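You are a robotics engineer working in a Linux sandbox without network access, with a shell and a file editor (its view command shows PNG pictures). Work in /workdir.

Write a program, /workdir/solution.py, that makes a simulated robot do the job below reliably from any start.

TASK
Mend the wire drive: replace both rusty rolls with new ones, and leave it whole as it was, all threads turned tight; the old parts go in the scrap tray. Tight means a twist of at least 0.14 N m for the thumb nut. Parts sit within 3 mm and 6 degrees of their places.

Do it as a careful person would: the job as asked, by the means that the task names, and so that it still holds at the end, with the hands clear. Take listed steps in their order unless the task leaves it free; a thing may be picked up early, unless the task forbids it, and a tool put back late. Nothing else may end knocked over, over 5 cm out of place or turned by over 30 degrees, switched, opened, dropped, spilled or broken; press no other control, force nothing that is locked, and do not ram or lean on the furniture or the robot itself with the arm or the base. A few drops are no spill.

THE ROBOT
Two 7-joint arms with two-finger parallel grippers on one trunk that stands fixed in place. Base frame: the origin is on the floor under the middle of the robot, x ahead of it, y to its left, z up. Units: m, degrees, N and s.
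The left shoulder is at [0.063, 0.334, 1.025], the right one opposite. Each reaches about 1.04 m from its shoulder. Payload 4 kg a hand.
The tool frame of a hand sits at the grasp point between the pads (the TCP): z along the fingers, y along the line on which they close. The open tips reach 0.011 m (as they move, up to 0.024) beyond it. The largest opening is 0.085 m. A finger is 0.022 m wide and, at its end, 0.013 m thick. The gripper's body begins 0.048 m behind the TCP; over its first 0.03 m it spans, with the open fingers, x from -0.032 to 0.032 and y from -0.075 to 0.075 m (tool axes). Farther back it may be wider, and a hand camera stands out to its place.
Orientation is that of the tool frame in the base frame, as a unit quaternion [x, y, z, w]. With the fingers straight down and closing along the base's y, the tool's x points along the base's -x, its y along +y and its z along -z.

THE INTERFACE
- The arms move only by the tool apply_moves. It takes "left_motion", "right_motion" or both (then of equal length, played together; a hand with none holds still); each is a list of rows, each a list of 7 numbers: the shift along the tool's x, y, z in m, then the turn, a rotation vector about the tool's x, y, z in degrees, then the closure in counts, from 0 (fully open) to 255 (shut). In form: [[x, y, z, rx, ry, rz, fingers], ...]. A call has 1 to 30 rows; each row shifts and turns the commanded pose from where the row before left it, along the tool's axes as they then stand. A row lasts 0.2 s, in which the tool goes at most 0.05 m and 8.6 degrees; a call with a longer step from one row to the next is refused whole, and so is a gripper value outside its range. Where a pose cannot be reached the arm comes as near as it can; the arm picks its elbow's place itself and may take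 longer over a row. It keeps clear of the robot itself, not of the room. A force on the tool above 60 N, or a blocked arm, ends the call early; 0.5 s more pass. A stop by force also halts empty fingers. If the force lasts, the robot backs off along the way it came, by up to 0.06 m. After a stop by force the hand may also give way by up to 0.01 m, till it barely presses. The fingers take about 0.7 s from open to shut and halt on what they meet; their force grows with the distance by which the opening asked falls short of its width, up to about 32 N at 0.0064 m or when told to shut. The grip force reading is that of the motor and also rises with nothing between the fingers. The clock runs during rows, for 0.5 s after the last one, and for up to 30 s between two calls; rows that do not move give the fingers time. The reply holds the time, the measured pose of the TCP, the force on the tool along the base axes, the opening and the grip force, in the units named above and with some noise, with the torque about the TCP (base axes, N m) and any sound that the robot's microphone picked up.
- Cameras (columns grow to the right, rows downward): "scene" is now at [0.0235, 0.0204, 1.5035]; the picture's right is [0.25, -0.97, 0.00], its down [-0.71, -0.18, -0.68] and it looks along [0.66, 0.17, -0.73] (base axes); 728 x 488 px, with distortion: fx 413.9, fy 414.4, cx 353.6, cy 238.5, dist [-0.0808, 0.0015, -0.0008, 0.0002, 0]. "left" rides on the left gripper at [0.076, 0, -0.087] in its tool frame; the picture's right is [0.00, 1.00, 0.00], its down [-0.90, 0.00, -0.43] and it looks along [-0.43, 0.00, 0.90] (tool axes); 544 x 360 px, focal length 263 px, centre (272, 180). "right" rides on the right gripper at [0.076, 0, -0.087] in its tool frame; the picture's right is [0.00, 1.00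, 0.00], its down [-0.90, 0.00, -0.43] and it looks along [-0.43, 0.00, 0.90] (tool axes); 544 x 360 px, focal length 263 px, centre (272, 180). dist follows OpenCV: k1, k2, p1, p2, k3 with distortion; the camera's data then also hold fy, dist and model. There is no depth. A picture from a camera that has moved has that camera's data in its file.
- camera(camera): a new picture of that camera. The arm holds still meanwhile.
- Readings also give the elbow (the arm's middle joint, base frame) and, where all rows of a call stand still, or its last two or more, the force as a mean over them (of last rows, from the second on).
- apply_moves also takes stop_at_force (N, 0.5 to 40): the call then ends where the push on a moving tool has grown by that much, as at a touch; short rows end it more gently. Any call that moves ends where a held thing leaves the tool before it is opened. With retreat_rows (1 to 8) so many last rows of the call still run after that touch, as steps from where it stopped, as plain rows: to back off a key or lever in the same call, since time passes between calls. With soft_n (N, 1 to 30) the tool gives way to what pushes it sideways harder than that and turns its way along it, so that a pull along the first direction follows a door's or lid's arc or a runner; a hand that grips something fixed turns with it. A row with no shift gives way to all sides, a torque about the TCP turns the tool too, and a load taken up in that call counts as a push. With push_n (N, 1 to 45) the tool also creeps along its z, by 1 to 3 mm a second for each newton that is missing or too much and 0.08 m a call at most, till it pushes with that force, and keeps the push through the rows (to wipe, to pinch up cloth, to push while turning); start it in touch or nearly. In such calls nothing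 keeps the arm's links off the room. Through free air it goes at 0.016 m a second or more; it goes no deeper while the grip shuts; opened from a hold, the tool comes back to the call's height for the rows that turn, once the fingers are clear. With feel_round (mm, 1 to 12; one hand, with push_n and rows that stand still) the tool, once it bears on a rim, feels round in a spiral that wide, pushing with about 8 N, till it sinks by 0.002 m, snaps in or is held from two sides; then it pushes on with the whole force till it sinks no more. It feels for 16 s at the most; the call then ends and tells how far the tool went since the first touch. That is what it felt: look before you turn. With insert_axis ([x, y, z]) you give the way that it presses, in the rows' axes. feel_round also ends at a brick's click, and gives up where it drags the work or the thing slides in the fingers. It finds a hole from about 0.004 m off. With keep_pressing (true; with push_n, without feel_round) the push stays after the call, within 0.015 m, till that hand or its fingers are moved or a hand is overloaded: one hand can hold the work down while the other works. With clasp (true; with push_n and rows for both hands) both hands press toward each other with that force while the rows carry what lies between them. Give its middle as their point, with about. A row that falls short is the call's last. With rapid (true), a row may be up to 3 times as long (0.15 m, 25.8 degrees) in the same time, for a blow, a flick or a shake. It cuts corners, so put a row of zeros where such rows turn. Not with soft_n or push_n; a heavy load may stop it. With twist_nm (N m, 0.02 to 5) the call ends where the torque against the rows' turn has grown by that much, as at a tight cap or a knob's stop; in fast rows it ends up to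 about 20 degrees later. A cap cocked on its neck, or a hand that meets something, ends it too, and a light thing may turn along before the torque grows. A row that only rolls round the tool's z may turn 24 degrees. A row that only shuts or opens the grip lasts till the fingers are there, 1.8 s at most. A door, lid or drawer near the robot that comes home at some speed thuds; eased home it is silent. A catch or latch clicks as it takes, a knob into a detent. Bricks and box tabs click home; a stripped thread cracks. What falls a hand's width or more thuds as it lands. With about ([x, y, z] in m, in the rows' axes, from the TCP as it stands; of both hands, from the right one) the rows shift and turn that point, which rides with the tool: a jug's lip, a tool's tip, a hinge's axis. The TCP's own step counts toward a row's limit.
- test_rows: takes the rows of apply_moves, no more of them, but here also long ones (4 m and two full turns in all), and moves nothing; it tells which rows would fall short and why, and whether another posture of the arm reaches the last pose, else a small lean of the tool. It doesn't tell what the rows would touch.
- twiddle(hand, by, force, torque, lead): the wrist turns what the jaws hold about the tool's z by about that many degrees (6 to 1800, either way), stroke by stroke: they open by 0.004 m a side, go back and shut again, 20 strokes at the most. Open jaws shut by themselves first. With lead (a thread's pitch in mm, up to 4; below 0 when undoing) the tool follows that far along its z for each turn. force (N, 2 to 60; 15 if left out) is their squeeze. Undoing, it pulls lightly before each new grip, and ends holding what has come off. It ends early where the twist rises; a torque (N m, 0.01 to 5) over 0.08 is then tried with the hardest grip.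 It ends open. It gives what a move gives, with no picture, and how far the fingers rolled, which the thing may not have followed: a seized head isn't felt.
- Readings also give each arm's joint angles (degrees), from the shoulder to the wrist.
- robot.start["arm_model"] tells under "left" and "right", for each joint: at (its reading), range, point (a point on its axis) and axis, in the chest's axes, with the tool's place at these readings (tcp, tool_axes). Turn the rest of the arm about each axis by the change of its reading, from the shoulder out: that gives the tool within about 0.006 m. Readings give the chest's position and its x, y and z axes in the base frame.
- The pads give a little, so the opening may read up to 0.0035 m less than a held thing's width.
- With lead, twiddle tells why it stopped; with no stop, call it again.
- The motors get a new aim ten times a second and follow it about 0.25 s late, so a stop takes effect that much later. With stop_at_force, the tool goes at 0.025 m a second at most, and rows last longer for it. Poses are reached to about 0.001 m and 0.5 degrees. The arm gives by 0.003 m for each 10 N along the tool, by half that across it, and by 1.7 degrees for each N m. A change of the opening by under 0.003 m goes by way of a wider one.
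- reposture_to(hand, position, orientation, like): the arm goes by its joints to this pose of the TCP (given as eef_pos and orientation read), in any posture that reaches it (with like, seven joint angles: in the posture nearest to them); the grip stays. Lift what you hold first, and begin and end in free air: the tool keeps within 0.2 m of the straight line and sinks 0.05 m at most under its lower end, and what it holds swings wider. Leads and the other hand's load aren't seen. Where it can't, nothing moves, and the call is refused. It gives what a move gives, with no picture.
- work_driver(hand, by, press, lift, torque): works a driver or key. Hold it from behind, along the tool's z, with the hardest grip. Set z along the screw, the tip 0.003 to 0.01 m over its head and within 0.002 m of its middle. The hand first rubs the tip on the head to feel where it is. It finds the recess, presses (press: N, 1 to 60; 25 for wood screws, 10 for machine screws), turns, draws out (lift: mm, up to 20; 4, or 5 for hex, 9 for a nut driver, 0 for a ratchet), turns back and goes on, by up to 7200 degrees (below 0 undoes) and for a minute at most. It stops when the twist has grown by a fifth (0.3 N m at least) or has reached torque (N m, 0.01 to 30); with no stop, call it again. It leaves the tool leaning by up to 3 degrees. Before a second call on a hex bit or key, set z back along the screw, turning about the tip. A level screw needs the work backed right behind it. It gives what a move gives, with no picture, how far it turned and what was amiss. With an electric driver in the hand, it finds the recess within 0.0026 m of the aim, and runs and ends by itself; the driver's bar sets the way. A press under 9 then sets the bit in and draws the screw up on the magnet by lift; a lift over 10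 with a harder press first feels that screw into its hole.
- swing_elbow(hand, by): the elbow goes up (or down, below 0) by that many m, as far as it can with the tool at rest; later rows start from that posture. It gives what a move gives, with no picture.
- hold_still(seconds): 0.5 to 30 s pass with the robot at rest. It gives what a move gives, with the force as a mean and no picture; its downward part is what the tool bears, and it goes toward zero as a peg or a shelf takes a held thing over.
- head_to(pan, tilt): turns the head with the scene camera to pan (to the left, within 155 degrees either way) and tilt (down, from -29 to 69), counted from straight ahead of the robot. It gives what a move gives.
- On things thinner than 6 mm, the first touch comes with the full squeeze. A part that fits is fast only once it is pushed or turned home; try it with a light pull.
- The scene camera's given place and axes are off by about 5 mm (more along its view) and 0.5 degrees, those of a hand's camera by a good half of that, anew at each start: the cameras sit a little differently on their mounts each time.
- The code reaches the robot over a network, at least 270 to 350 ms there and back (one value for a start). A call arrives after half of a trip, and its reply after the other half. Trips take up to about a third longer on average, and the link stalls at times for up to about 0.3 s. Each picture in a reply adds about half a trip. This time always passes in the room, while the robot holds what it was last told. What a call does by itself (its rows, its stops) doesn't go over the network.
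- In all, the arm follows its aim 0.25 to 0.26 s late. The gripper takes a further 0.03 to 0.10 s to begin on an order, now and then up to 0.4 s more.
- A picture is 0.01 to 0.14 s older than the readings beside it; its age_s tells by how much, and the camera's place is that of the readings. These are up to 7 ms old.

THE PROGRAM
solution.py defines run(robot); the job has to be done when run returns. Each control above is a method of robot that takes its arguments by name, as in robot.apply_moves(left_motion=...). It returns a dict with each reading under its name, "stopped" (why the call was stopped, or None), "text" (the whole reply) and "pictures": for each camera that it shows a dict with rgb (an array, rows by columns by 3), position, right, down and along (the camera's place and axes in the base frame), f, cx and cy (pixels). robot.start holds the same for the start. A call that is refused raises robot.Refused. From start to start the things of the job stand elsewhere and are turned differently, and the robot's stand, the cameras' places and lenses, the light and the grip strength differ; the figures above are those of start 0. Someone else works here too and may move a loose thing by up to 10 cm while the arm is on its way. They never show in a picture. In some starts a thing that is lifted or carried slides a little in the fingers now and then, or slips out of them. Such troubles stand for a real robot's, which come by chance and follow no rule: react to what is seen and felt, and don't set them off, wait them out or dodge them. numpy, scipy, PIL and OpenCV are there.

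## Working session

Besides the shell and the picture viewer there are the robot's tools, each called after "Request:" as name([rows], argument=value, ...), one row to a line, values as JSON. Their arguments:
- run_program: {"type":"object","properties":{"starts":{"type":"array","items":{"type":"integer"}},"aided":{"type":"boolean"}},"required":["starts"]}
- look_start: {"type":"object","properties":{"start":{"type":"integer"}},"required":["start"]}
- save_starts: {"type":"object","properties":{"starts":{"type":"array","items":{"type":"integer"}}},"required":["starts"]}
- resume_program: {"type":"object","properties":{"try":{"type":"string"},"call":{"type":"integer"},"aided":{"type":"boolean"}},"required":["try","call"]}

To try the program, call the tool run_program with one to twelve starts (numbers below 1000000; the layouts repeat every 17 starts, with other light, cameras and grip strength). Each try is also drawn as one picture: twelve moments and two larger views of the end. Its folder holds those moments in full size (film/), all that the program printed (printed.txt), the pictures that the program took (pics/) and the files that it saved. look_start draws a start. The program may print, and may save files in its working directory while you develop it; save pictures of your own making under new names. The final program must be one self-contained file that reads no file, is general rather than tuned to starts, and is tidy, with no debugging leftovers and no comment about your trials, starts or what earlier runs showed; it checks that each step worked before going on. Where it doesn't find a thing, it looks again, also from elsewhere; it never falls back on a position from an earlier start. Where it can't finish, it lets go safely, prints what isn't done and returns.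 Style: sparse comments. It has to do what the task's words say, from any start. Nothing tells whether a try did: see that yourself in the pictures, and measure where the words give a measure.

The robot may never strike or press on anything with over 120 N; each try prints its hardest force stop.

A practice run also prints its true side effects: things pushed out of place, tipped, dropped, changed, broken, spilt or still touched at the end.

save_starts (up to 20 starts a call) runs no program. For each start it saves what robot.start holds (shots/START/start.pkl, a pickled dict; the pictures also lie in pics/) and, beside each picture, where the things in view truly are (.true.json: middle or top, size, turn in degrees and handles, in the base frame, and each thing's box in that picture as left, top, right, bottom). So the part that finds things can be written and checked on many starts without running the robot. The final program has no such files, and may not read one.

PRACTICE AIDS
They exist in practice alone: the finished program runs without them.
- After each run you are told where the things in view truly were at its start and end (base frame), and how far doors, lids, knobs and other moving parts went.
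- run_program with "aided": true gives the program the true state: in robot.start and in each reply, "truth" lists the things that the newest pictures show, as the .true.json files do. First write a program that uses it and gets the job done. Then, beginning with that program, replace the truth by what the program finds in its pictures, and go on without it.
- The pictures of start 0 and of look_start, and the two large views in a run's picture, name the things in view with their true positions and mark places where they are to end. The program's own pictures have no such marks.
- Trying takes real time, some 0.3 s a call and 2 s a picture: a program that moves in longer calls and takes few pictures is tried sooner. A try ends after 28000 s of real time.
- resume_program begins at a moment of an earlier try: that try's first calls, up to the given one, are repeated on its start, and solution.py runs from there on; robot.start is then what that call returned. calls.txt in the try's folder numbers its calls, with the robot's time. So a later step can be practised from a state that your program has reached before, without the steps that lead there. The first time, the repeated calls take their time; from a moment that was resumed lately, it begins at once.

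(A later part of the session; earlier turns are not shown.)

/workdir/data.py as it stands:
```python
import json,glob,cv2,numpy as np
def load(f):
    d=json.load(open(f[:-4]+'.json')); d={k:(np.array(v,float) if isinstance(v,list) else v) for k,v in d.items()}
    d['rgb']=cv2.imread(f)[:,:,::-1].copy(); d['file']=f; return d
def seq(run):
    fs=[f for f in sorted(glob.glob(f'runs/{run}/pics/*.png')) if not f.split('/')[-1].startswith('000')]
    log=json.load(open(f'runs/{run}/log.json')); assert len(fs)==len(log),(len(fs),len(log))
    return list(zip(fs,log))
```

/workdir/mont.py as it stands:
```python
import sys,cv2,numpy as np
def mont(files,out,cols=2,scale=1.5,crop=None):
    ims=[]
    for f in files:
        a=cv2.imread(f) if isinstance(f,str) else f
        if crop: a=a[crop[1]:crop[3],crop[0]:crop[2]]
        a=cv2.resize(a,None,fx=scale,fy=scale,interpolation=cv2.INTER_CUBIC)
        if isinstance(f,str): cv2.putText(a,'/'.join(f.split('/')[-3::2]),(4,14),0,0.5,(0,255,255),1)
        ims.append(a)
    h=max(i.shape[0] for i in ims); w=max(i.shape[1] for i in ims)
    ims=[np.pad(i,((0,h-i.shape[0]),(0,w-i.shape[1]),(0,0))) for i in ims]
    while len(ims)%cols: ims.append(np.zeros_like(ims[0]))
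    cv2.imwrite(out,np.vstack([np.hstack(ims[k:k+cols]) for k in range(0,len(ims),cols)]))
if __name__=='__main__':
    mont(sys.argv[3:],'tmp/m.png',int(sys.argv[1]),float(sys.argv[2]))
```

View /workdir/tmp/m.png

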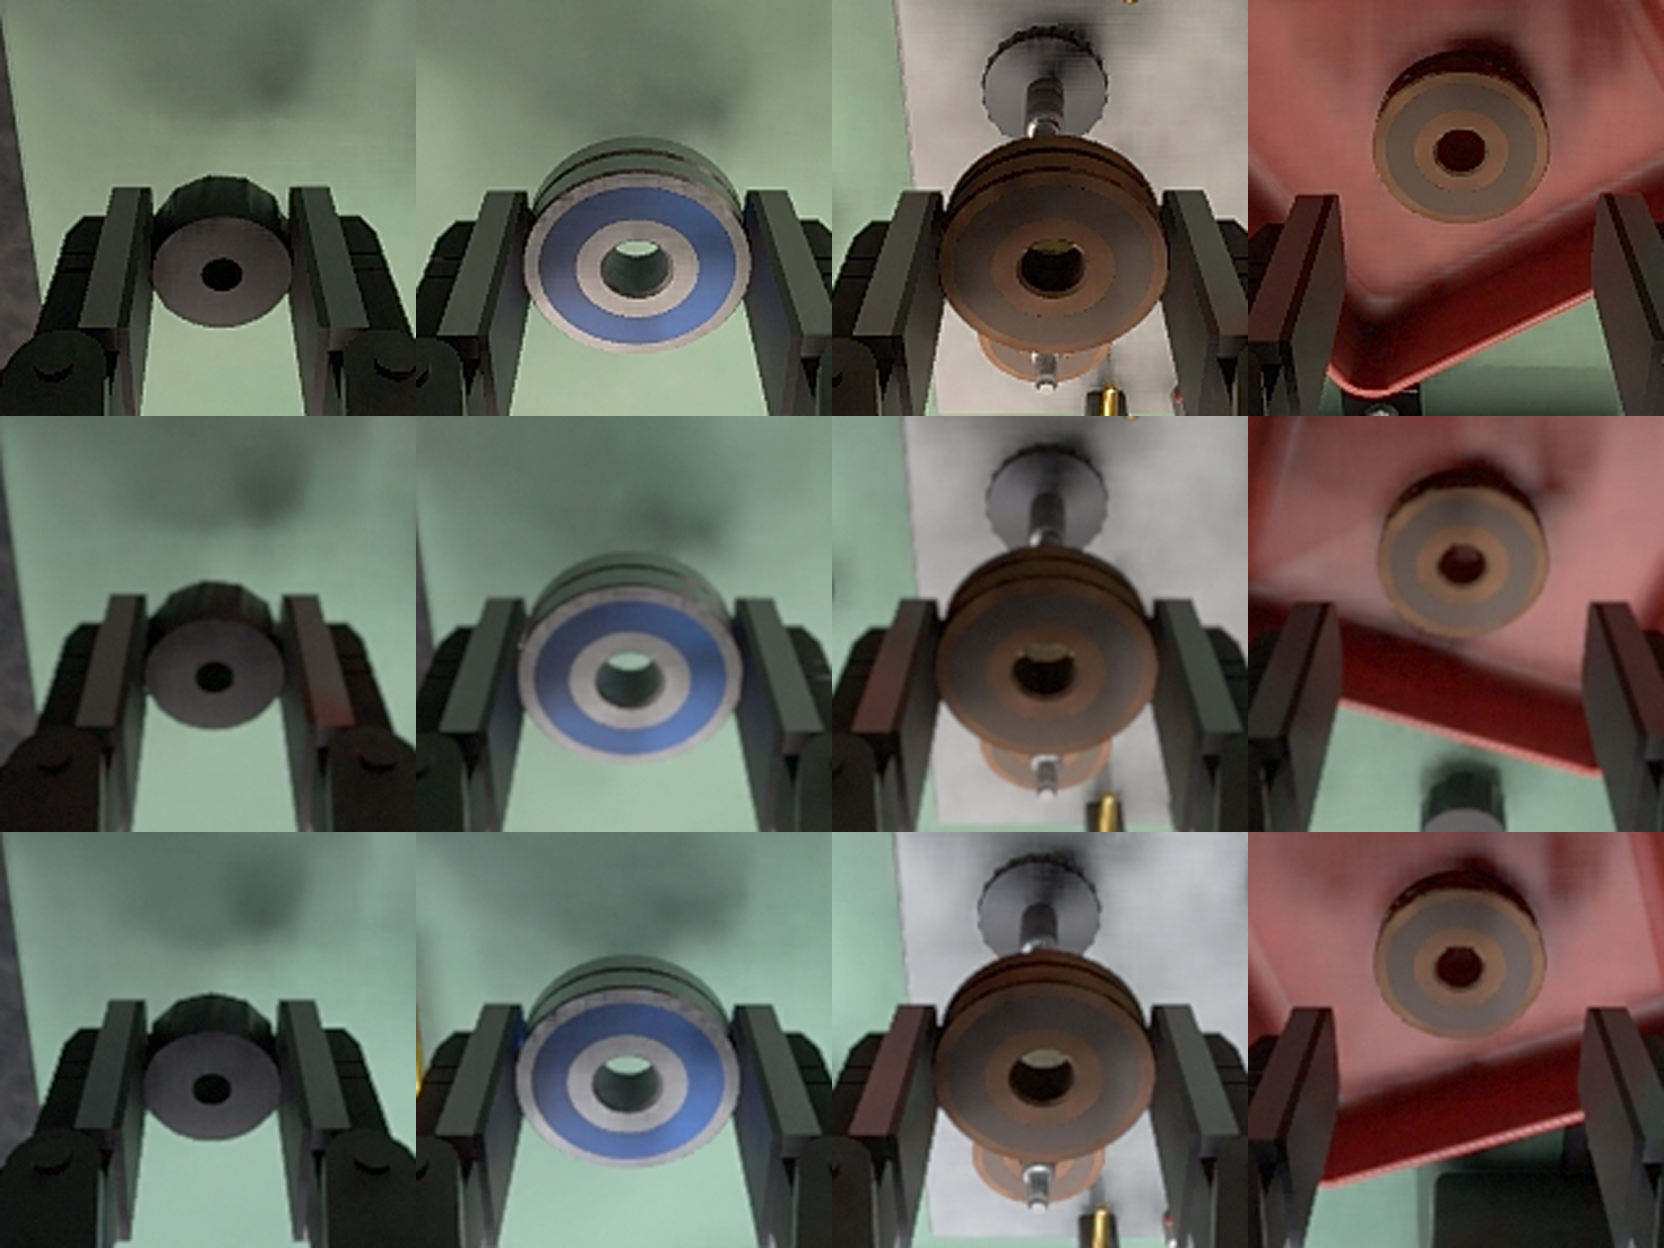

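```bash
mkdir -p /workdir/parts; cd /workdir; cat > parts/p1_vision.py <<'E'
"""Mends the wire drive: nuts and keeper bar off, rusty rolls to the scrap tray, new rolls on, all closed tight."""
import math
from collections import namedtuple

import cv2
import numpy as np
from scipy.spatial.transform import Rotation

EX, EY, EZ = np.eye(3)
Pose = namedtuple('Pose', 'p R')


def rot(vector):
    return cv2.Rodrigues(np.asarray(vector, float))[0]


def turn(axis, degrees):
    return rot(np.asarray(axis, float) * math.radians(degrees))


def rotvec(R):
    return Rotation.from_matrix(R).as_rotvec()


def norm(v):
    return float(np.linalg.norm(v))


def unit(v):
    return np.asarray(v, float) / max(norm(v), 1e-12)


def angle(a, b):
    return math.degrees(math.atan2(norm(np.cross(a, b)), np.dot(a, b)))


def swing(a, b):
    """The smallest rotation that takes direction a to direction b."""
    axis = np.cross(a, b)
    return turn(unit(axis if norm(axis) > 1e-9 else np.cross(a, EX + 0.3 * EY)), angle(a, b))


def place(pose, points):
    return np.asarray(points) @ pose.R.T + pose.p


def local(pose, points):
    return (np.asarray(points) - pose.p) @ pose.R


def compose(a, b):
    return Pose(place(a, b.p), a.R @ b.R)


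def relative(a, b):
    return Pose(local(a, b.p), a.R.T @ b.R)


# Shapes are lists of convex parts, sized in mm. A part's contrast weighs RGB so that its inside stands out
# by 1 or more; a face (+1 or -1) marks a flat figure on that side of the thing.

Part = namedtuple('Part', 'points contrast face')
LIGHT = np.array([1, 1, 1]) / 3
BLUE = np.array([-0.5, -0.5, 1])
RED = np.array([1, -1, 0])


def prism(outline, z0, z1):
    return np.array([[x, y, z] for z in {z0, z1} for x, y in outline]) / 1000


def disc(radius, z0, z1, x=0, y=0, sides=32):
    a = np.arange(sides) * 2 * math.pi / sides
    return prism(np.c_[x + radius * np.cos(a), y + radius * np.sin(a)], z0, z1)


def box(x0, x1, y0, y1, z0, z1):
    return prism([(x0, y0), (x1, y0), (x1, y1), (x0, y1)], z0, z1)


def strip(a, b, width, z0, z1):
    a, b = np.array(a, float), np.array(b, float)
    side = unit([a[1] - b[1], b[0] - a[0]]) * width / 2
    return prism([a + side, b + side, b - side, a - side], z0, z1)


def finger_tip(width):
    return math.sqrt(0.0575 ** 2 - (width / 2 - 0.0055) ** 2) - 0.033


def finger_boxes(width):
    """Pad, follower and coupler of both fingers, in the tool frame."""
    y, tip = width * 500, finger_tip(width) * 1000
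    one = [(-11, 11, y, y + 13.5, tip - 38, tip), (-14, 14, y + 6, y + 20, tip - 45, tip - 24),
           (-19, 19, y + 6, y + 33, tip - 58, tip - 33), (-19, 19, y + 10, 77, -92, -30)]
    return one + [(x0, x1, -y1, -y0, z0, z1) for x0, x1, y0, y1, z0, z1 in one]


class Camera:
    """What is learnt about a camera: how it sits on its mount, and its colour balance."""

    def __init__(self, name):
        self.name = name
        self.mount = np.zeros(6)
        self.gain = np.ones(3)


class View:
    def __init__(self, picture, camera, tool=None, width=None):
        self.camera, self.tool = camera, tool
        rgb = np.asarray(picture['rgb'], np.float32)[:, :, :3]
        bench = rgb[(rgb[..., 1] > 1.08 * rgb[..., ::2].max(2)) & (rgb[..., 1] > 35) & (rgb[..., 1] < 245)]
        if len(bench) > 4000:
            tone = np.median(bench / bench[:, 1:2], 0) * np.percentile(bench[:, 1], 65)
            camera.gain = np.array([109, 140, 119]) / tone
        self.rgb = cv2.GaussianBlur(rgb * camera.gain.astype(np.float32), (0, 0), 0.6)
        self.size = np.array(rgb.shape[1::-1])
        axes = np.array([picture['right'], picture['down'], picture['along']], float).T
        self.given = Pose(np.array(picture['position'], float), Rotation.from_matrix(axes).as_matrix())
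        self.f = np.array([picture['f'], picture.get('fy', picture['f'])], float)
        self.centre = np.array([picture['cx'], picture['cy']], float)
        self.k = np.array(picture.get('dist', [0, 0])[:2], float)
        self.hidden = np.zeros(rgb.shape[:2], np.uint8)
        if tool is not None:
            for b in finger_boxes(width):
                self.cover(self.hidden, place(tool, box(*b)), 2)

    def pose(self, mount=None):
        mount = self.camera.mount if mount is None else mount
        return compose(self.given, Pose(mount[:3], rot(mount[3:])))

    def project(self, points, mount=None):
        q = local(self.pose(mount), points)
        xy = q[..., :2] / np.maximum(q[..., 2:], 0.005)
        r2 = np.minimum((xy ** 2).sum(-1, keepdims=True), 2)
        return xy * (1 + self.k[0] * r2 + self.k[1] * r2 ** 2) * self.f + self.centre

    def on_plane(self, pixels, z):
        """Where the rays through these pixels meet the level plane at height z."""
        xy = seen = (np.asarray(pixels, float) - self.centre) / self.f
        for _ in range(4):
            r2 = (xy ** 2).sum(-1, keepdims=True)
            xy = seen / (1 + self.k[0] * r2 + self.k[1] * r2 ** 2)
        eye = self.pose()
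        ray = np.concatenate([xy, np.ones_like(xy[..., :1])], -1) @ eye.R.T
        return eye.p + ray * (z - eye.p[2]) / np.minimum(ray[..., 2:], -0.05)

    def cover(self, mask, points, margin):
        hull = cv2.convexHull(np.round(np.clip(self.project(points), -4000, 4000)).astype(np.int32))
        cv2.fillConvexPoly(mask, hull, 1)
        if margin:
            cv2.polylines(mask, [hull], True, 1, 2 * margin)

    def sees(self, pixels, hidden=None):
        hidden = self.hidden if hidden is None else hidden
        inside = ((pixels > 2) & (pixels < self.size - 3)).all(-1)
        at = np.round(np.clip(pixels, 0, self.size - 1)).astype(int)
        return inside & (hidden[at[..., 1], at[..., 0]] == 0)

    def sample(self, pixels):
        pixels = pixels.astype(np.float32)
        return cv2.remap(self.rgb, pixels[..., 0], pixels[..., 1], cv2.INTER_LINEAR, borderMode=cv2.BORDER_REPLICATE)


def colour(rgb, name):
    r, g, b = np.moveaxis(rgb + 4, -1, 0)
    warm, cold = np.log(r / g), np.log(b / g)
    if name == 'green':
        return (warm < -0.13) & (warm > -0.5) & (cold < -0.06) & (g > 28)
    if name == 'blue':
        return (cold > 0.13) & (cold - warm > 0.25) & (b > 35)
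    if name == 'yellow':
        return (cold < -0.42) & (warm > -0.05) & (warm < 0.42) & (warm < -0.55 * cold) & (r > 50)
    if name == 'red':
        return (warm > 0.35) & (cold > -0.33 * warm) & (r > 35)
    if name == 'rust':
        return (warm > 0.12) & (cold < -0.33 * warm) & (cold > -1.5 * warm) & (r > 24) & (r < 190)
    if name == 'black':
        return (g < 92) & (abs(warm) < 0.13) & (abs(cold) < 0.13) | (g < 30)
    if name == 'white':
        return (g > 150) & (abs(warm) < 0.13) & (abs(cold) < 0.25)
    return (abs(warm) < 0.13) & (abs(cold) < 0.13) & (g > 45)


def blobs(view, name, least):
    """The pixels of each patch of this colour."""
    mask = (colour(view.rgb, name) & (view.hidden == 0)).astype(np.uint8)
    mask = cv2.morphologyEx(mask, cv2.MORPH_CLOSE, np.ones((3, 3), np.uint8))
    count, labels, stats, _ = cv2.connectedComponentsWithStats(mask)
    return [np.argwhere(labels == i)[:, ::-1].astype(float) for i in range(1, count) if stats[i, 4] >= least]


def outline(shape, pose, view, hidden=None):
    """Points along the visible edges of a shape: their place on it, normal in the picture, contrast and part."""
    hidden = (view.hidden if hidden is None else hidden).copy()
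    eye = local(pose, view.pose().p)
    side = 1 if eye[2] > 0 else -1
    found, total = [], 0
    for index in sorted(range(len(shape)), key=lambda i: -(side * shape[i].points[:, 2]).max() - 1e-5 * abs(shape[i].face)):
        points, contrast, face = shape[index]
        if face and face * (eye[2] - points[0, 2]) < 0.2 * norm(eye):
            continue
        if contrast is not None:
            pixels = np.clip(view.project(place(pose, points)), -1500, 1500)
            a = cv2.convexHull(pixels.astype(np.float32), returnPoints=False)[:, 0]
            b = np.roll(a, -1)
            edge = pixels[b] - pixels[a]
            length = np.hypot(*edge.T) + 1e-9
            ends = np.cumsum(length)
            count = int(np.clip(ends[-1] / 2.5, 12, 160))
            along = (np.arange(count) + 0.5) * ends[-1] / count
            i = np.searchsorted(ends, along)
            t = (1 - (ends[i] - along) / length[i])[:, None]
            spots = points[a[i]] * (1 - t) + points[b[i]] * t
            normals = edge[i][:, ::-1] * [1, -1] / length[i, None]
            keep = view.sees(view.project(place(pose, spots)), hidden)
            found.append(np.c_[spots, normals, np.tile([*contrast, index], (count, 1))][keep])
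            total += count
        if not face:
            view.cover(hidden, place(pose, points), 1)
    rows = np.vstack(found) if found else np.zeros((0, 9))
    return rows[:, :3], rows[:, 3:5], rows[:, 5:8], rows[:, 8].astype(int), total


def find_edges(view, pixels, normals, contrast, radius):
    """Offset along each normal of the best edge, and its strength."""
    t = np.arange(-radius - 1.5, radius + 1.51, 0.5)
    profile = view.sample(pixels[:, None] + normals[:, None] * t[:, None])
    value = np.einsum('ntc,nc->nt', profile, contrast)
    step = value[:, :-4] - value[:, 4:]
    t = t[2:-2]
    best = 1 + np.argmax((step * (1 - 0.5 * (t / (radius + 1)) ** 2))[:, 1:-1], 1)
    rows = np.arange(len(best))
    for _ in range(2):
        best = np.clip(best + np.argmax([step[rows, best + k] for k in (-1, 0, 1)], 0) - 1, 1, len(t) - 2)
    a, b, c = (step[rows, best + k] for k in (-1, 0, 1))
    peak = (b >= a) & (b >= c)
    return t[best] + 0.25 * (a - c) / np.minimum(a - 2 * b + c, -1e-6) * peak, np.where(peak, np.maximum(b, 0), 0)


Fit = namedtuple('Fit', 'pose score seen')


def fit(shape, start, views, spread, radii=(6, 4, 2, 2), calibrate=False, hidden=None):
    """Moves a shape till its edges lie on those in the views. spread: how far start may be off (m, rad)."""
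    camera = views[0].camera
    x = np.r_[np.zeros(6), camera.mount] if calibrate else np.zeros(6)
    sigma = np.r_[spread, [0.003] * 3, [0.006] * 3][:len(x)]
    posed = lambda x: Pose(start.p + x[:3], rot(x[3:6]) @ start.R)
    score = seen = 0
    for radius in radii:
        J, error, strength, total = [], [], [], 0
        for k, view in enumerate(views):
            spots, normals, contrast, _, count = outline(shape, posed(x), view, hidden and hidden[k])
            total += count
            if len(spots):
                pixels = lambda x: view.project(place(posed(x), spots), x[6:] if calibrate else None)
                now = pixels(x)
                offset, step = find_edges(view, now, normals, contrast, radius)
                J.append(np.stack([((pixels(x + d) - now) * normals).sum(1) / 1e-5 for d in np.eye(len(x)) * 1e-5], 1))
                error.append(offset)
                strength.append(step)
        if sum(map(len, error)) < 12:
            return Fit(start, 0, 0)
        J, error, strength = np.vstack(J), np.concatenate(error), np.minimum(np.concatenate(strength), 1)
        d = np.zeros(len(x))
        for scale in (radius, radius / 2, radius / 4, radius / 5):
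            w = 2 * strength ** 2 / (1 + ((error - J @ d) / scale) ** 2) ** 2
            d = np.linalg.solve(J.T * w @ J + np.diag(sigma ** -2.0), J.T * w @ error - x / sigma ** 2)
        x = x + d
        if calibrate:
            camera.mount = x[6:].copy()
        score, seen = np.mean(strength * np.exp(-((error - J @ d) / 0.9) ** 2)), len(error) / total
    return Fit(posed(x), float(score), seen)
E
cat > dev.py <<'E'
import json,glob,os,cv2,numpy as np
from data import load,seq
from mont import mont
def build(names,extra=''):
    src='\n\n'.join(open(f'/workdir/parts/{n}').read() for n in names)+extra
    return src
def toolof(c):
    # tool pose from nominal hand camera data
    Rc=np.array([c['right'],c['down'],c['along']]).T
    M=np.array([[0,1,0],[-0.9026,0,-0.4305],[-0.4305,0,0.9026]]).T
    R=Rc@M.T; return c['position']-R@np.array([0.076,0,-0.087]),R
def draw(G,view,items,scale=2,crop=None,gamma=0.8):
    im=(255*np.clip(view.rgb[:,:,::-1]/255,0,1)**gamma).astype(np.uint8)
    im=cv2.resize(im,None,fx=scale,fy=scale,interpolation=cv2.INTER_CUBIC)
    for shape,pose in items:
        s,n,c,i,t=G['outline'](shape,pose,view)
        if not len(s): continue
        px=view.project(G['place'](pose,s)); o,st=G['find_edges'](view,px,n,c,2)
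        for p,oo,ss in zip(px,o,st):
            q=np.round((p+0.5)*scale-0.5).astype(int); cv2.circle(im,tuple(map(int,q)),1 if scale>2 else 0,(0,255,0) if abs(oo)<0.7 and ss>0.7 else (0,0,255),-1 if scale>2 else 2)
    if crop is not None:
        x,y,r=[int(v*scale) for v in crop]; im=np.pad(im,((r,r),(r,r),(0,0)))[max(y,0):max(y,0)+2*r,max(x,0):max(x,0)+2*r]
    return im
E
cat > tmp/t1.py <<'E'
import sys; sys.path.insert(0,'.')
from dev import *
exec(build(['p1_vision.py']))
ims=[]
S=seq('008_start6')
for i in (18,21,22,40,7,39):
    f,l=S[i]; c=load(f); v=View(c,Camera('left'),Pose(*toolof(c)),l[3])
    im=np.clip(v.rgb[:,:,::-1]*1.3,0,255).astype(np.uint8).copy()
    cs,_=cv2.findContours(v.hidden,cv2.RETR_LIST,cv2.CHAIN_APPROX_NONE); cv2.drawContours(im,cs,-1,(0,0,255),1); ims.append(im)
mont(ims,'tmp/m.png',3,1.1)
E
python3 tmp/t1.py; sed -n '/^def run/,$p' runs/005_start0/solution.py | head -40
```

```text
def run(robot):
    A={s:Arm(robot,s) for s in('left','right')}; K={s:Kin(robot.start,s) for s in A}
    T=robot.start['truth']
    bar=[t for t in T if t['name']=='keeper bar'][0]; c=np.array(bar['centre']); yaw=bar['yaw']+90
    m='left' if c[1]>-0.05 else 'right'
    log=[]
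    def cam(s,tag):
        r=robot.camera(camera=s); log.append((tag,s,r.get('truth'))); return r
    for s,sg in(('left',1),('right',-1)):
        post(A[s],K[s],[0.25,0.60*sg,1.08],down(sg*55+180))
    cam('scene','parked')
    M=A[m]; sh=K[m].pt[1]; az=math.degrees(math.atan2(c[1]-sh[1],c[0]-sh[0]))
    tgt=c+[0,0,-0.01]
    post(M,K[m],view([c[0]-0.05*math.cos(math.radians(yaw)),c[1]-0.05*math.sin(math.radians(yaw)),0.74],tilt(az,20)*down(yaw+180),0.46),tilt(az,20)*down(yaw+180)); cam(m,'high')
    for R,d in((tilt(az,25)*down(yaw+180),0.24),(down(yaw+180),0.22),(down(yaw+90),0.21),(tilt(az,20)*down(yaw+90),0.22),(tilt(az,20)*down(yaw-90),0.22),(down(yaw-90),0.21)):
        if post(M,K[m],view(tgt,R,d),R): cam(m,'drive')
    if abs(c[1]-0.17)<0.01 and abs(robot.start['left_eef_pos'][1]-0.3278)<0.001:
        for k in range(3): M.raw([[0]*7]); M.show('zero')
        for d in([0.01,0,0],[0,0.01,0],[-0.03,0,0.01],[-0.001,0,0],[0,0,0.0005],[0,0,0.0005],[0,-0.06,0]):
            M.go(M.cp+d,M.cR); M.show('mv'); M.raw([[0]*7]*3); M.show('zero')
        for k in range(2):
            M.raw([[0,0,0,0,0,22.5,0]]*6); M.show('roll'); M.raw([[0]*7]*3); M.show('zero')
            M.raw([[0,0,0,0,0,-22.5,0]]*6); M.show('roll'); M.grip(150); M.show('grip'); M.grip(0); M.show('grip')
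    M.go(M.cp+[-0.05,0,0.03],M.cR)
    things={}
    for _,_,tr in [(0,0,T)]+log:
        for t in tr or []:
            if t['name'] in('new roll','scrap tray'): things[tuple(t['centre'])]=t['name']
    for p,n in sorted(things.items(),key=lambda x:-x[0][1] if m=='left' else x[0][1]):
        s=m if np.hypot(*(np.array(p)-K[m].pt[1])[:2])<0.72 or n=='scrap tray' else ('right' if m=='left' else 'left')
        sh=K[s].pt[1]; az=math.degrees(math.atan2(p[1]-sh[1],p[0]-sh[0]))
        if s!=m:
            sg=1 if m=='left' else -1
            post(M,K[m],[0.25,0.60*sg,1.08],down(sg*55+180))
        for R,d in ((tilt(az,10)*down(az-100),0.27),(tilt(az,10)*down(az+100),0.27)) if n=='new roll' else ((tilt(az,20)*down(az+180),0.33),):
            if post(A[s],K[s],view(p,R,d),R): cam(s,n)
    json.dump(log,open('log.json','w'))
```

View /workdir/tmp/m.png

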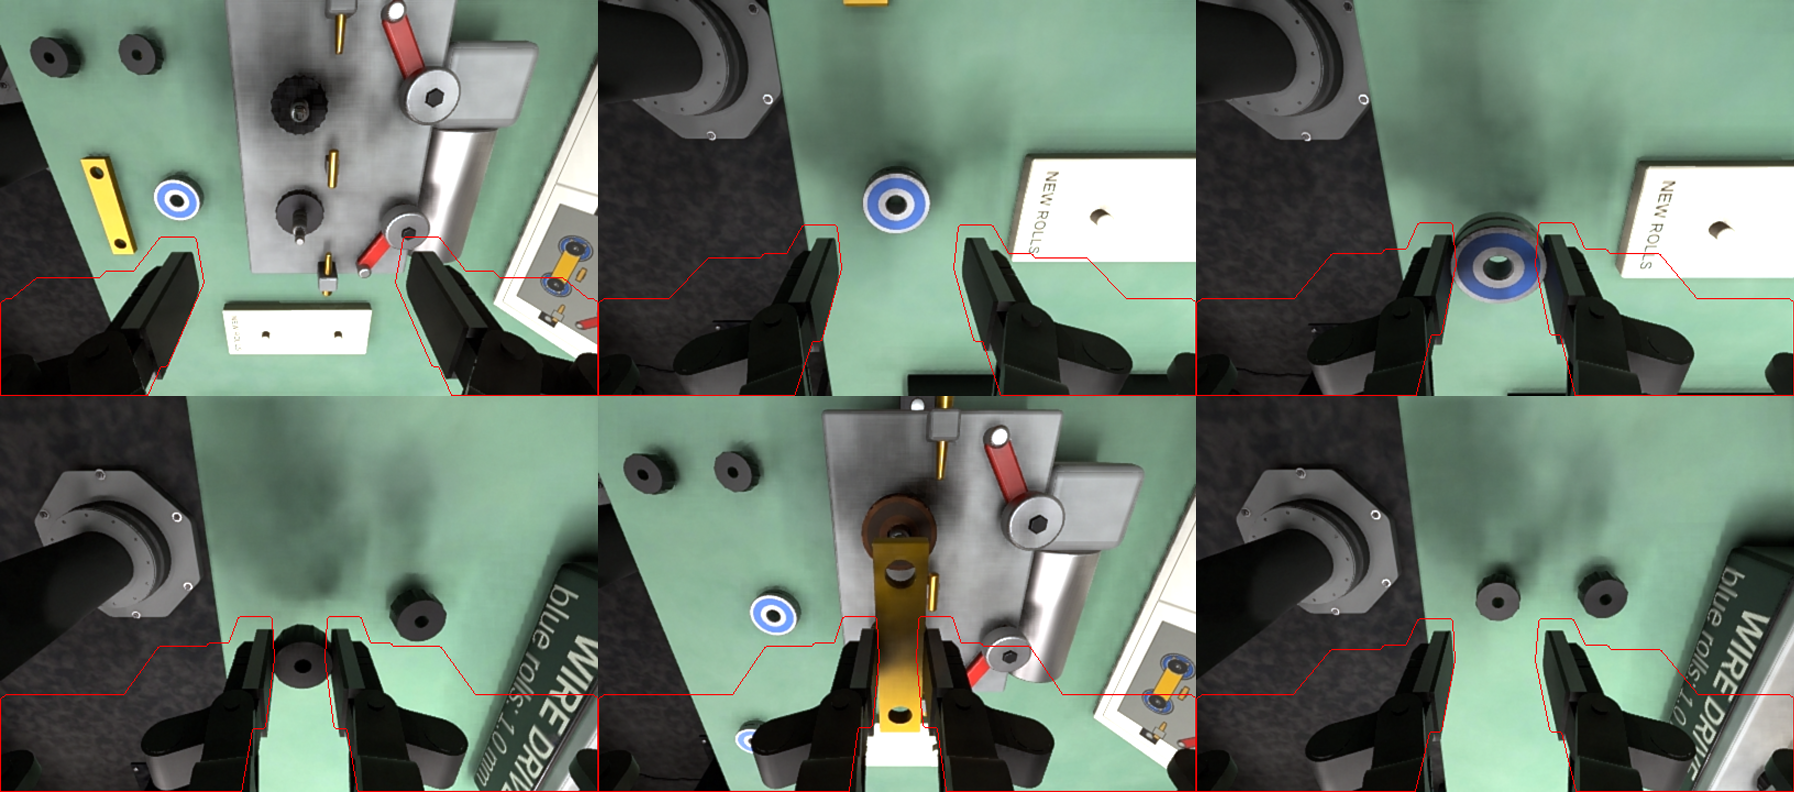

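```bash
cd /workdir; cat > tmp/t2.py <<'E'
import sys; sys.path.insert(0,'.')
from dev import *
exec(build(['p1_vision.py']))
from scipy.optimize import least_squares
P=dict(px0=-40,px1=84,py=95,pz=55,hx=76,hy=43,hz=82,hr=4.5,ax0=52,ay0=82,ax1=76,ay1=43,aw=12,az0=62,az1=68,nr=13,nz0=90,nz1=102,rr=20,bw=10,bl=48,pr=14,prz0=68,prz1=80,nh=3)
def model(P):
    g=lambda k:P[k]
    S=[Part(box(g('px0'),g('px1'),-g('py'),g('py'),g('pz')-6,g('pz')),RED/14,0),Part(box(-g('bw'),g('bw'),-g('bl'),g('bl'),75,83),-BLUE/40,0),
       Part(box(86,135,-83,65,20,58),None,0)]
    for s in(1,-1):
        S+=[Part(disc(g('hr'),g('hz'),g('hz'),g('hx'),s*g('hy'),12),-LIGHT/40,1),
            Part(disc(g('pr'),g('prz0'),g('prz1'),g('hx'),s*g('hy')),None,0),
            Part(disc(6,60,75,g('ax0'),s*g('ay0')),None,0),
            Part(strip((g('ax0'),s*g('ay0')),(g('ax1'),s*g('ay1')),g('aw'),g('az0'),g('az1')),RED/40,0),
            Part(disc(g('nr'),g('nz0'),g('nz1'),0,s*36),-LIGHT/25,0),
            Part(disc(g('rr'),63,75,0,s*36),RED/14,0),
            Part(box(13,29,s*60,s*108,58,77),None,0)]
    return S
D={}
for run in ['005_start0','005_start12','005_start13','005_start16']:
    S=[(f,l) for f,l in seq(run) if l[0]=='drive']; cam=Camera('x')
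    vs=[]
    for f,l in S:
        c=load(f); vs.append(View(c,cam,Pose(*toolof(c)),0.085))
    b=[t for t in S[0][1][2] if t['name']=='keeper bar'][0]
    T=Pose(np.array([*b['centre'][:2],0.74]),turn(EZ,b['yaw']+90))
    D[run]=[vs,T,T]
keys=[k for k in P if k not in('nh',)]
for it in range(7):
    M=model(P)
    for run,d in D.items():
        r=fit(M,d[2],d[0],[0.01,0.01,0.01,1e-4,1e-4,0.05],radii=(8,6,4,2,2) if it==0 else (3,2,2),calibrate=True); d[2]=r.pose
        if it in(0,6): print(run,np.round((r.pose.p-d[1].p)*1000,2),round(np.degrees(rotvec(d[1].R.T@r.pose.R))[2],2),round(r.score,2),np.round(d[0][0].camera.mount[:3]*1000,2),np.round(np.degrees(d[0][0].camera.mount[3:]),2))
    # shape parameters: finite differences of support along normals
    J=[];E=[];W=[]
    Ms=[model({**P,k:P[k]+0.05}) for k in keys]
    for run,(vs,T,pose) in D.items():
        for v in vs:
            s,n,c,idx,_=outline(M,pose,v); px=v.project(place(pose,s)); o,st=find_edges(v,px,n,c,5 if it<3 else 2)
            def sup(Mx):
                out=np.zeros(len(s))
                for i in set(idx): out[idx==i]=(v.project(place(pose,Mx[i].points))@n[idx==i].T).max(0)
                return out
            s0=sup(M); J.append(np.stack([(sup(m)-s0)/0.05 for m in Ms],1)); E.append(o); W.append(np.minimum(st,1)**2)
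    J=np.vstack(J);E=np.concatenate(E);W=np.concatenate(W); dd=np.zeros(len(keys))
    for sc in ((4,2,1,1) if it<3 else (1,0.6,0.5)):
        w=W/(1+((E-J@dd)/sc)**2)**2; dd=np.linalg.solve(J.T*w@J+np.eye(len(keys))*0.5,J.T*w@E)
    for k,x in zip(keys,dd): P[k]+=x
print({k:round(float(v),1) for k,v in P.items()})
M=model(P); vs,T,pose=D['005_start12']
mont([draw(globals(),v,[(M,pose)],2) for v in vs[:4]],'tmp/m.png',2,0.9)
E
time python3 tmp/t2.py
```

```text
005_start0 [-0.21  0.39 -0.07] 0.16 0.45 [2.22 1.85 1.91] [-0.2   0.07 -0.17]
005_start12 [-0.36 -0.22 -0.21] 0.07 0.49 [-1.13  1.7   1.97] [-0.03  0.12 -0.13]
005_start13 [ 0.78 -0.95 -0.66] 0.05 0.44 [ 1.24 -1.25  3.52] [ 0.04  0.15 -0.07]
005_start16 [ 0.69 -0.53 -0.39] -0.06 0.49 [-0.2  -2.81 -1.39] [-0.17  0.05 -0.04]
005_start0 [-0.33  0.33  0.79] 0.13 0.56 [2.14 2.79 0.96] [ 0.02  0.08 -0.1 ]
005_start12 [-0.46 -0.28  0.6 ] 0.01 0.59 [-1.02  2.78  1.1 ] [ 0.23  0.08 -0.07]
005_start13 [ 0.64 -0.94  0.3 ] 0.16 0.58 [ 1.01 -0.21  2.53] [ 0.27  0.23 -0.14]
005_start16 [ 0.52 -0.53  0.29] 0.35 0.62 [-0.99 -1.87 -2.17] [ 0.05  0.29 -0.35]
{'px0': -40.2, 'px1': 84.8, 'py': 95.9, 'pz': 53.0, 'hx': 77.4, 'hy': 43.8, 'hz': 79.5, 'hr': 6.2, 'ax0': 53.8, 'ay0': 84.4, 'ax1': 77.4, 'ay1': 43.9, 'aw': 22.0, 'az0': 60.2, 'az1': 67.4, 'nr': 12.4, 'nz0': 91.3, 'nz1': 102.2, 'rr': 20.0, 'bw': 10.1, 'bl': 48.2, 'pr': 14.0, 'prz0': 68.0, 'prz1': 80.0, 'nh': 3.0}
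real	0m14.767s
user	0m15.243s
sys	0m0.396s
```

View /workdir/tmp/m.png

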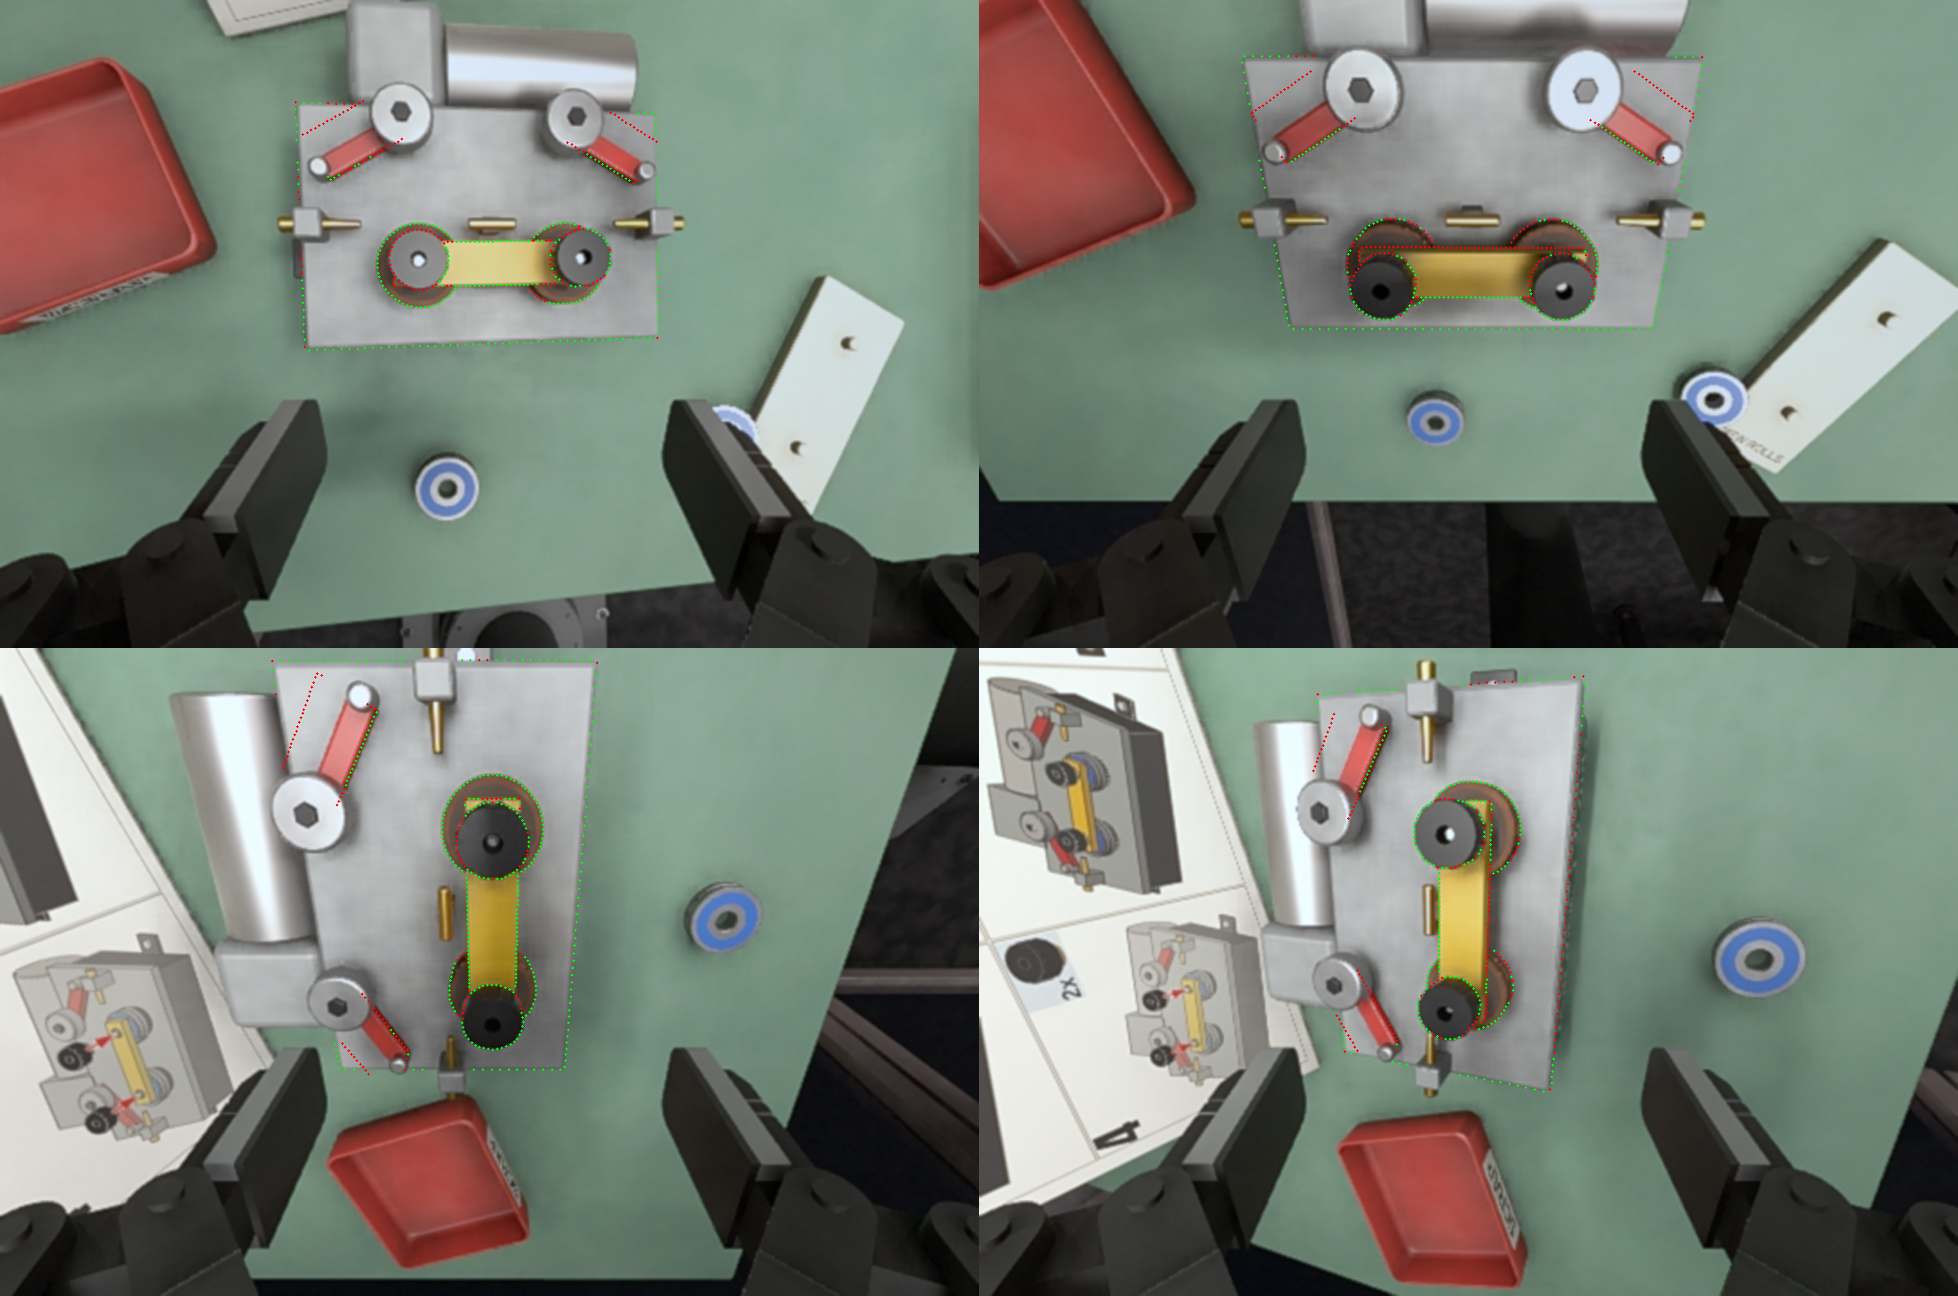

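```bash
cd /workdir; python3 - <<'E'
s=open('tmp/t2.py').read()
s=s.replace("pz=55,hx=76,hy=43,hz=82,hr=4.5,ax0=52,ay0=82,ax1=76,ay1=43,aw=12,az0=62,az1=68","pz=53,hx=76,hy=43,hz=78,hr=4.5,ax0=48,ay0=83,ax1=73,ay1=43,aw=11,az0=58,az1=64,ph=6")
s=s.replace("g('pz')-6","g('pz')-g('ph')").replace("disc(g('pr'),g('prz0'),g('prz1'),g('hx'),s*g('hy')),None","disc(g('pr')+1,g('hz')-13,g('hz')-1,g('hx'),s*g('hy')),None").replace("disc(6,60,75,g('ax0'),s*g('ay0'))","disc(7,60,72,g('ax0'),s*g('ay0'))")
open('tmp/t2.py','w').write(s)
E
python3 tmp/t2.py
```

```text
005_start0 [-0.36  0.31  1.4 ] -0.11 0.47 [2.96 4.5  0.86] [ 0.41 -0.16  0.08]
005_start12 [-0.49 -0.3   1.04] -0.33 0.5 [-0.34  4.21  1.36] [ 0.57 -0.14  0.21]
005_start13 [ 0.62 -0.94  0.8 ] -0.08 0.47 [1.77 1.53 2.6 ] [ 0.7  -0.   -0.06]
005_start16 [ 0.49 -0.56  0.88] -0.11 0.52 [ 0.31 -0.3  -2.12] [ 0.42 -0.09 -0.07]
005_start0 [-0.27  0.36  1.03] 0.17 0.66 [2.23 2.4  1.49] [-0.05  0.06 -0.15]
005_start12 [-0.41 -0.29  0.89] 0.0 0.69 [-1.05  2.42  1.57] [ 0.16  0.08 -0.05]
005_start13 [ 0.76 -0.92  0.5 ] 0.18 0.66 [ 1.01 -0.58  3.18] [ 0.21  0.22 -0.16]
005_start16 [ 0.59 -0.54  0.5 ] 0.28 0.72 [-0.98 -2.08 -1.53] [ 0.02  0.28 -0.27]
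{'px0': -40.2, 'px1': 84.6, 'py': 95.7, 'pz': 52.7, 'hx': 71.5, 'hy': 42.5, 'hz': 76.8, 'hr': 4.7, 'ax0': 46.9, 'ay0': 82.3, 'ax1': 73.4, 'ay1': 43.3, 'aw': 11.4, 'az0': 59.5, 'az1': 61.7, 'ph': 5.6, 'nr': 12.4, 'nz0': 90.8, 'nz1': 101.6, 'rr': 19.9, 'bw': 10.0, 'bl': 48.3, 'pr': 14.0, 'prz0': 68.0, 'prz1': 80.0, 'nh': 3.0}
```

View /workdir/tmp/m.png

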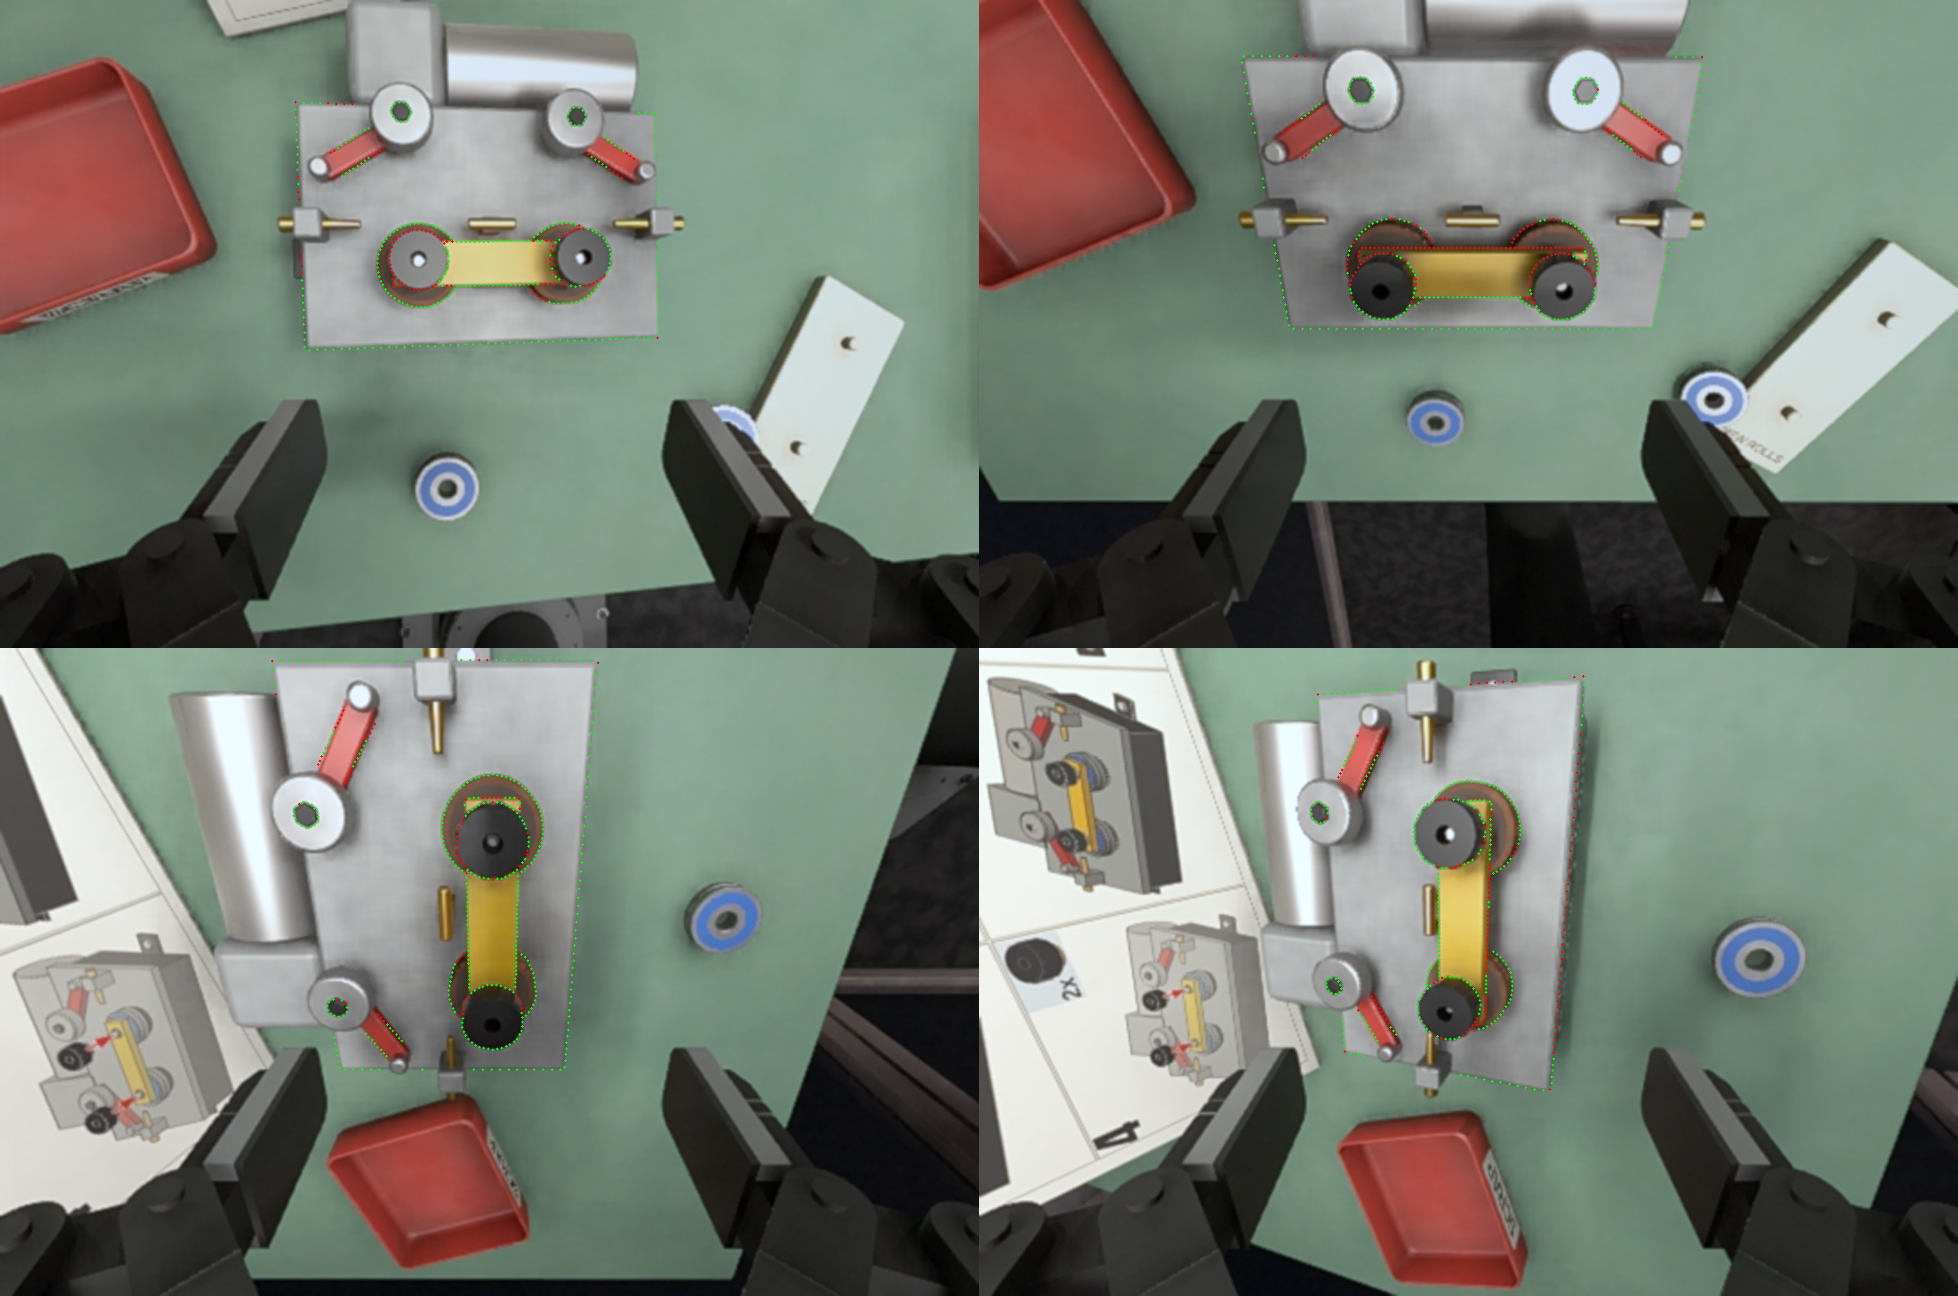

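```bash
cd /workdir; python3 - <<'E'
s=open('tmp/t2.py').read()
s=s.replace("[0.01,0.01,0.01,1e-4,1e-4,0.05]","[0.01,0.01,1e-5 if it<9 else 0.01,1e-4,1e-4,0.05]").replace("range(7)","range(11)").replace("if it in(0,6)","if it in(8,10)").replace("75,83),-BLUE","g('bz0'),83),-BLUE").replace("ph=6","ph=6,bz0=76").replace("    # shape param","    if it>=8: continue\n    # shape param")
s=s.replace("hx=76,hy=43,hz=78","hx=71.5,hy=42.5,hz=77.5").replace("ax0=48,ay0=83,ax1=73,ay1=43,aw=11,az0=58,az1=64","ax0=47,ay0=82,ax1=72,ay1=43,aw=10,az0=58,az1=64").replace("5 if it<3 else 2","3 if it<3 else 2").replace("(4,2,1,1)","(2,1,1)")
open('tmp/t2.py','w').write(s)
E
python3 tmp/t2.py
```

```text
005_start0 [-0.2   0.38  0.01] 0.05 0.62 [2.1  1.23 3.17] [-0.24  0.07 -0.05]
005_start12 [-0.37 -0.28  0.01] -0.04 0.66 [-1.08  1.42  3.15] [ 0.01  0.08 -0.01]
005_start13 [ 0.77 -0.91 -0.  ] 0.17 0.64 [ 1.08 -1.31  4.42] [ 0.08  0.21 -0.16]
005_start16 [ 0.62 -0.52  0.  ] 0.26 0.69 [-0.85 -2.71 -0.27] [-0.09  0.25 -0.27]
005_start0 [-0.26  0.38  0.49] 0.1 0.63 [2.11 1.56 2.75] [-0.2   0.08 -0.09]
005_start12 [-0.41 -0.27  0.41] -0.0 0.66 [-1.14  1.65  2.8 ] [ 0.02  0.1  -0.05]
005_start13 [ 0.76 -0.91  0.04] 0.16 0.64 [ 1.08 -1.3   4.38] [ 0.08  0.21 -0.15]
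005_start16 [ 0.6  -0.53  0.13] 0.22 0.69 [-0.82 -2.63 -0.39] [-0.08  0.24 -0.24]
{'px0': -39.9, 'px1': 84.0, 'py': 95.0, 'pz': 53.5, 'hx': 71.2, 'hy': 42.2, 'hz': 77.1, 'hr': 4.6, 'ax0': 44.7, 'ay0': 80.4, 'ax1': 74.8, 'ay1': 45.0, 'aw': 10.8, 'az0': 60.0, 'az1': 63.4, 'ph': 5.6, 'bz0': 79.1, 'nr': 12.4, 'nz0': 90.7, 'nz1': 101.6, 'rr': 19.8, 'bw': 10.1, 'bl': 48.5, 'pr': 14.0, 'prz0': 68.0, 'prz1': 80.0, 'nh': 3.0}
```

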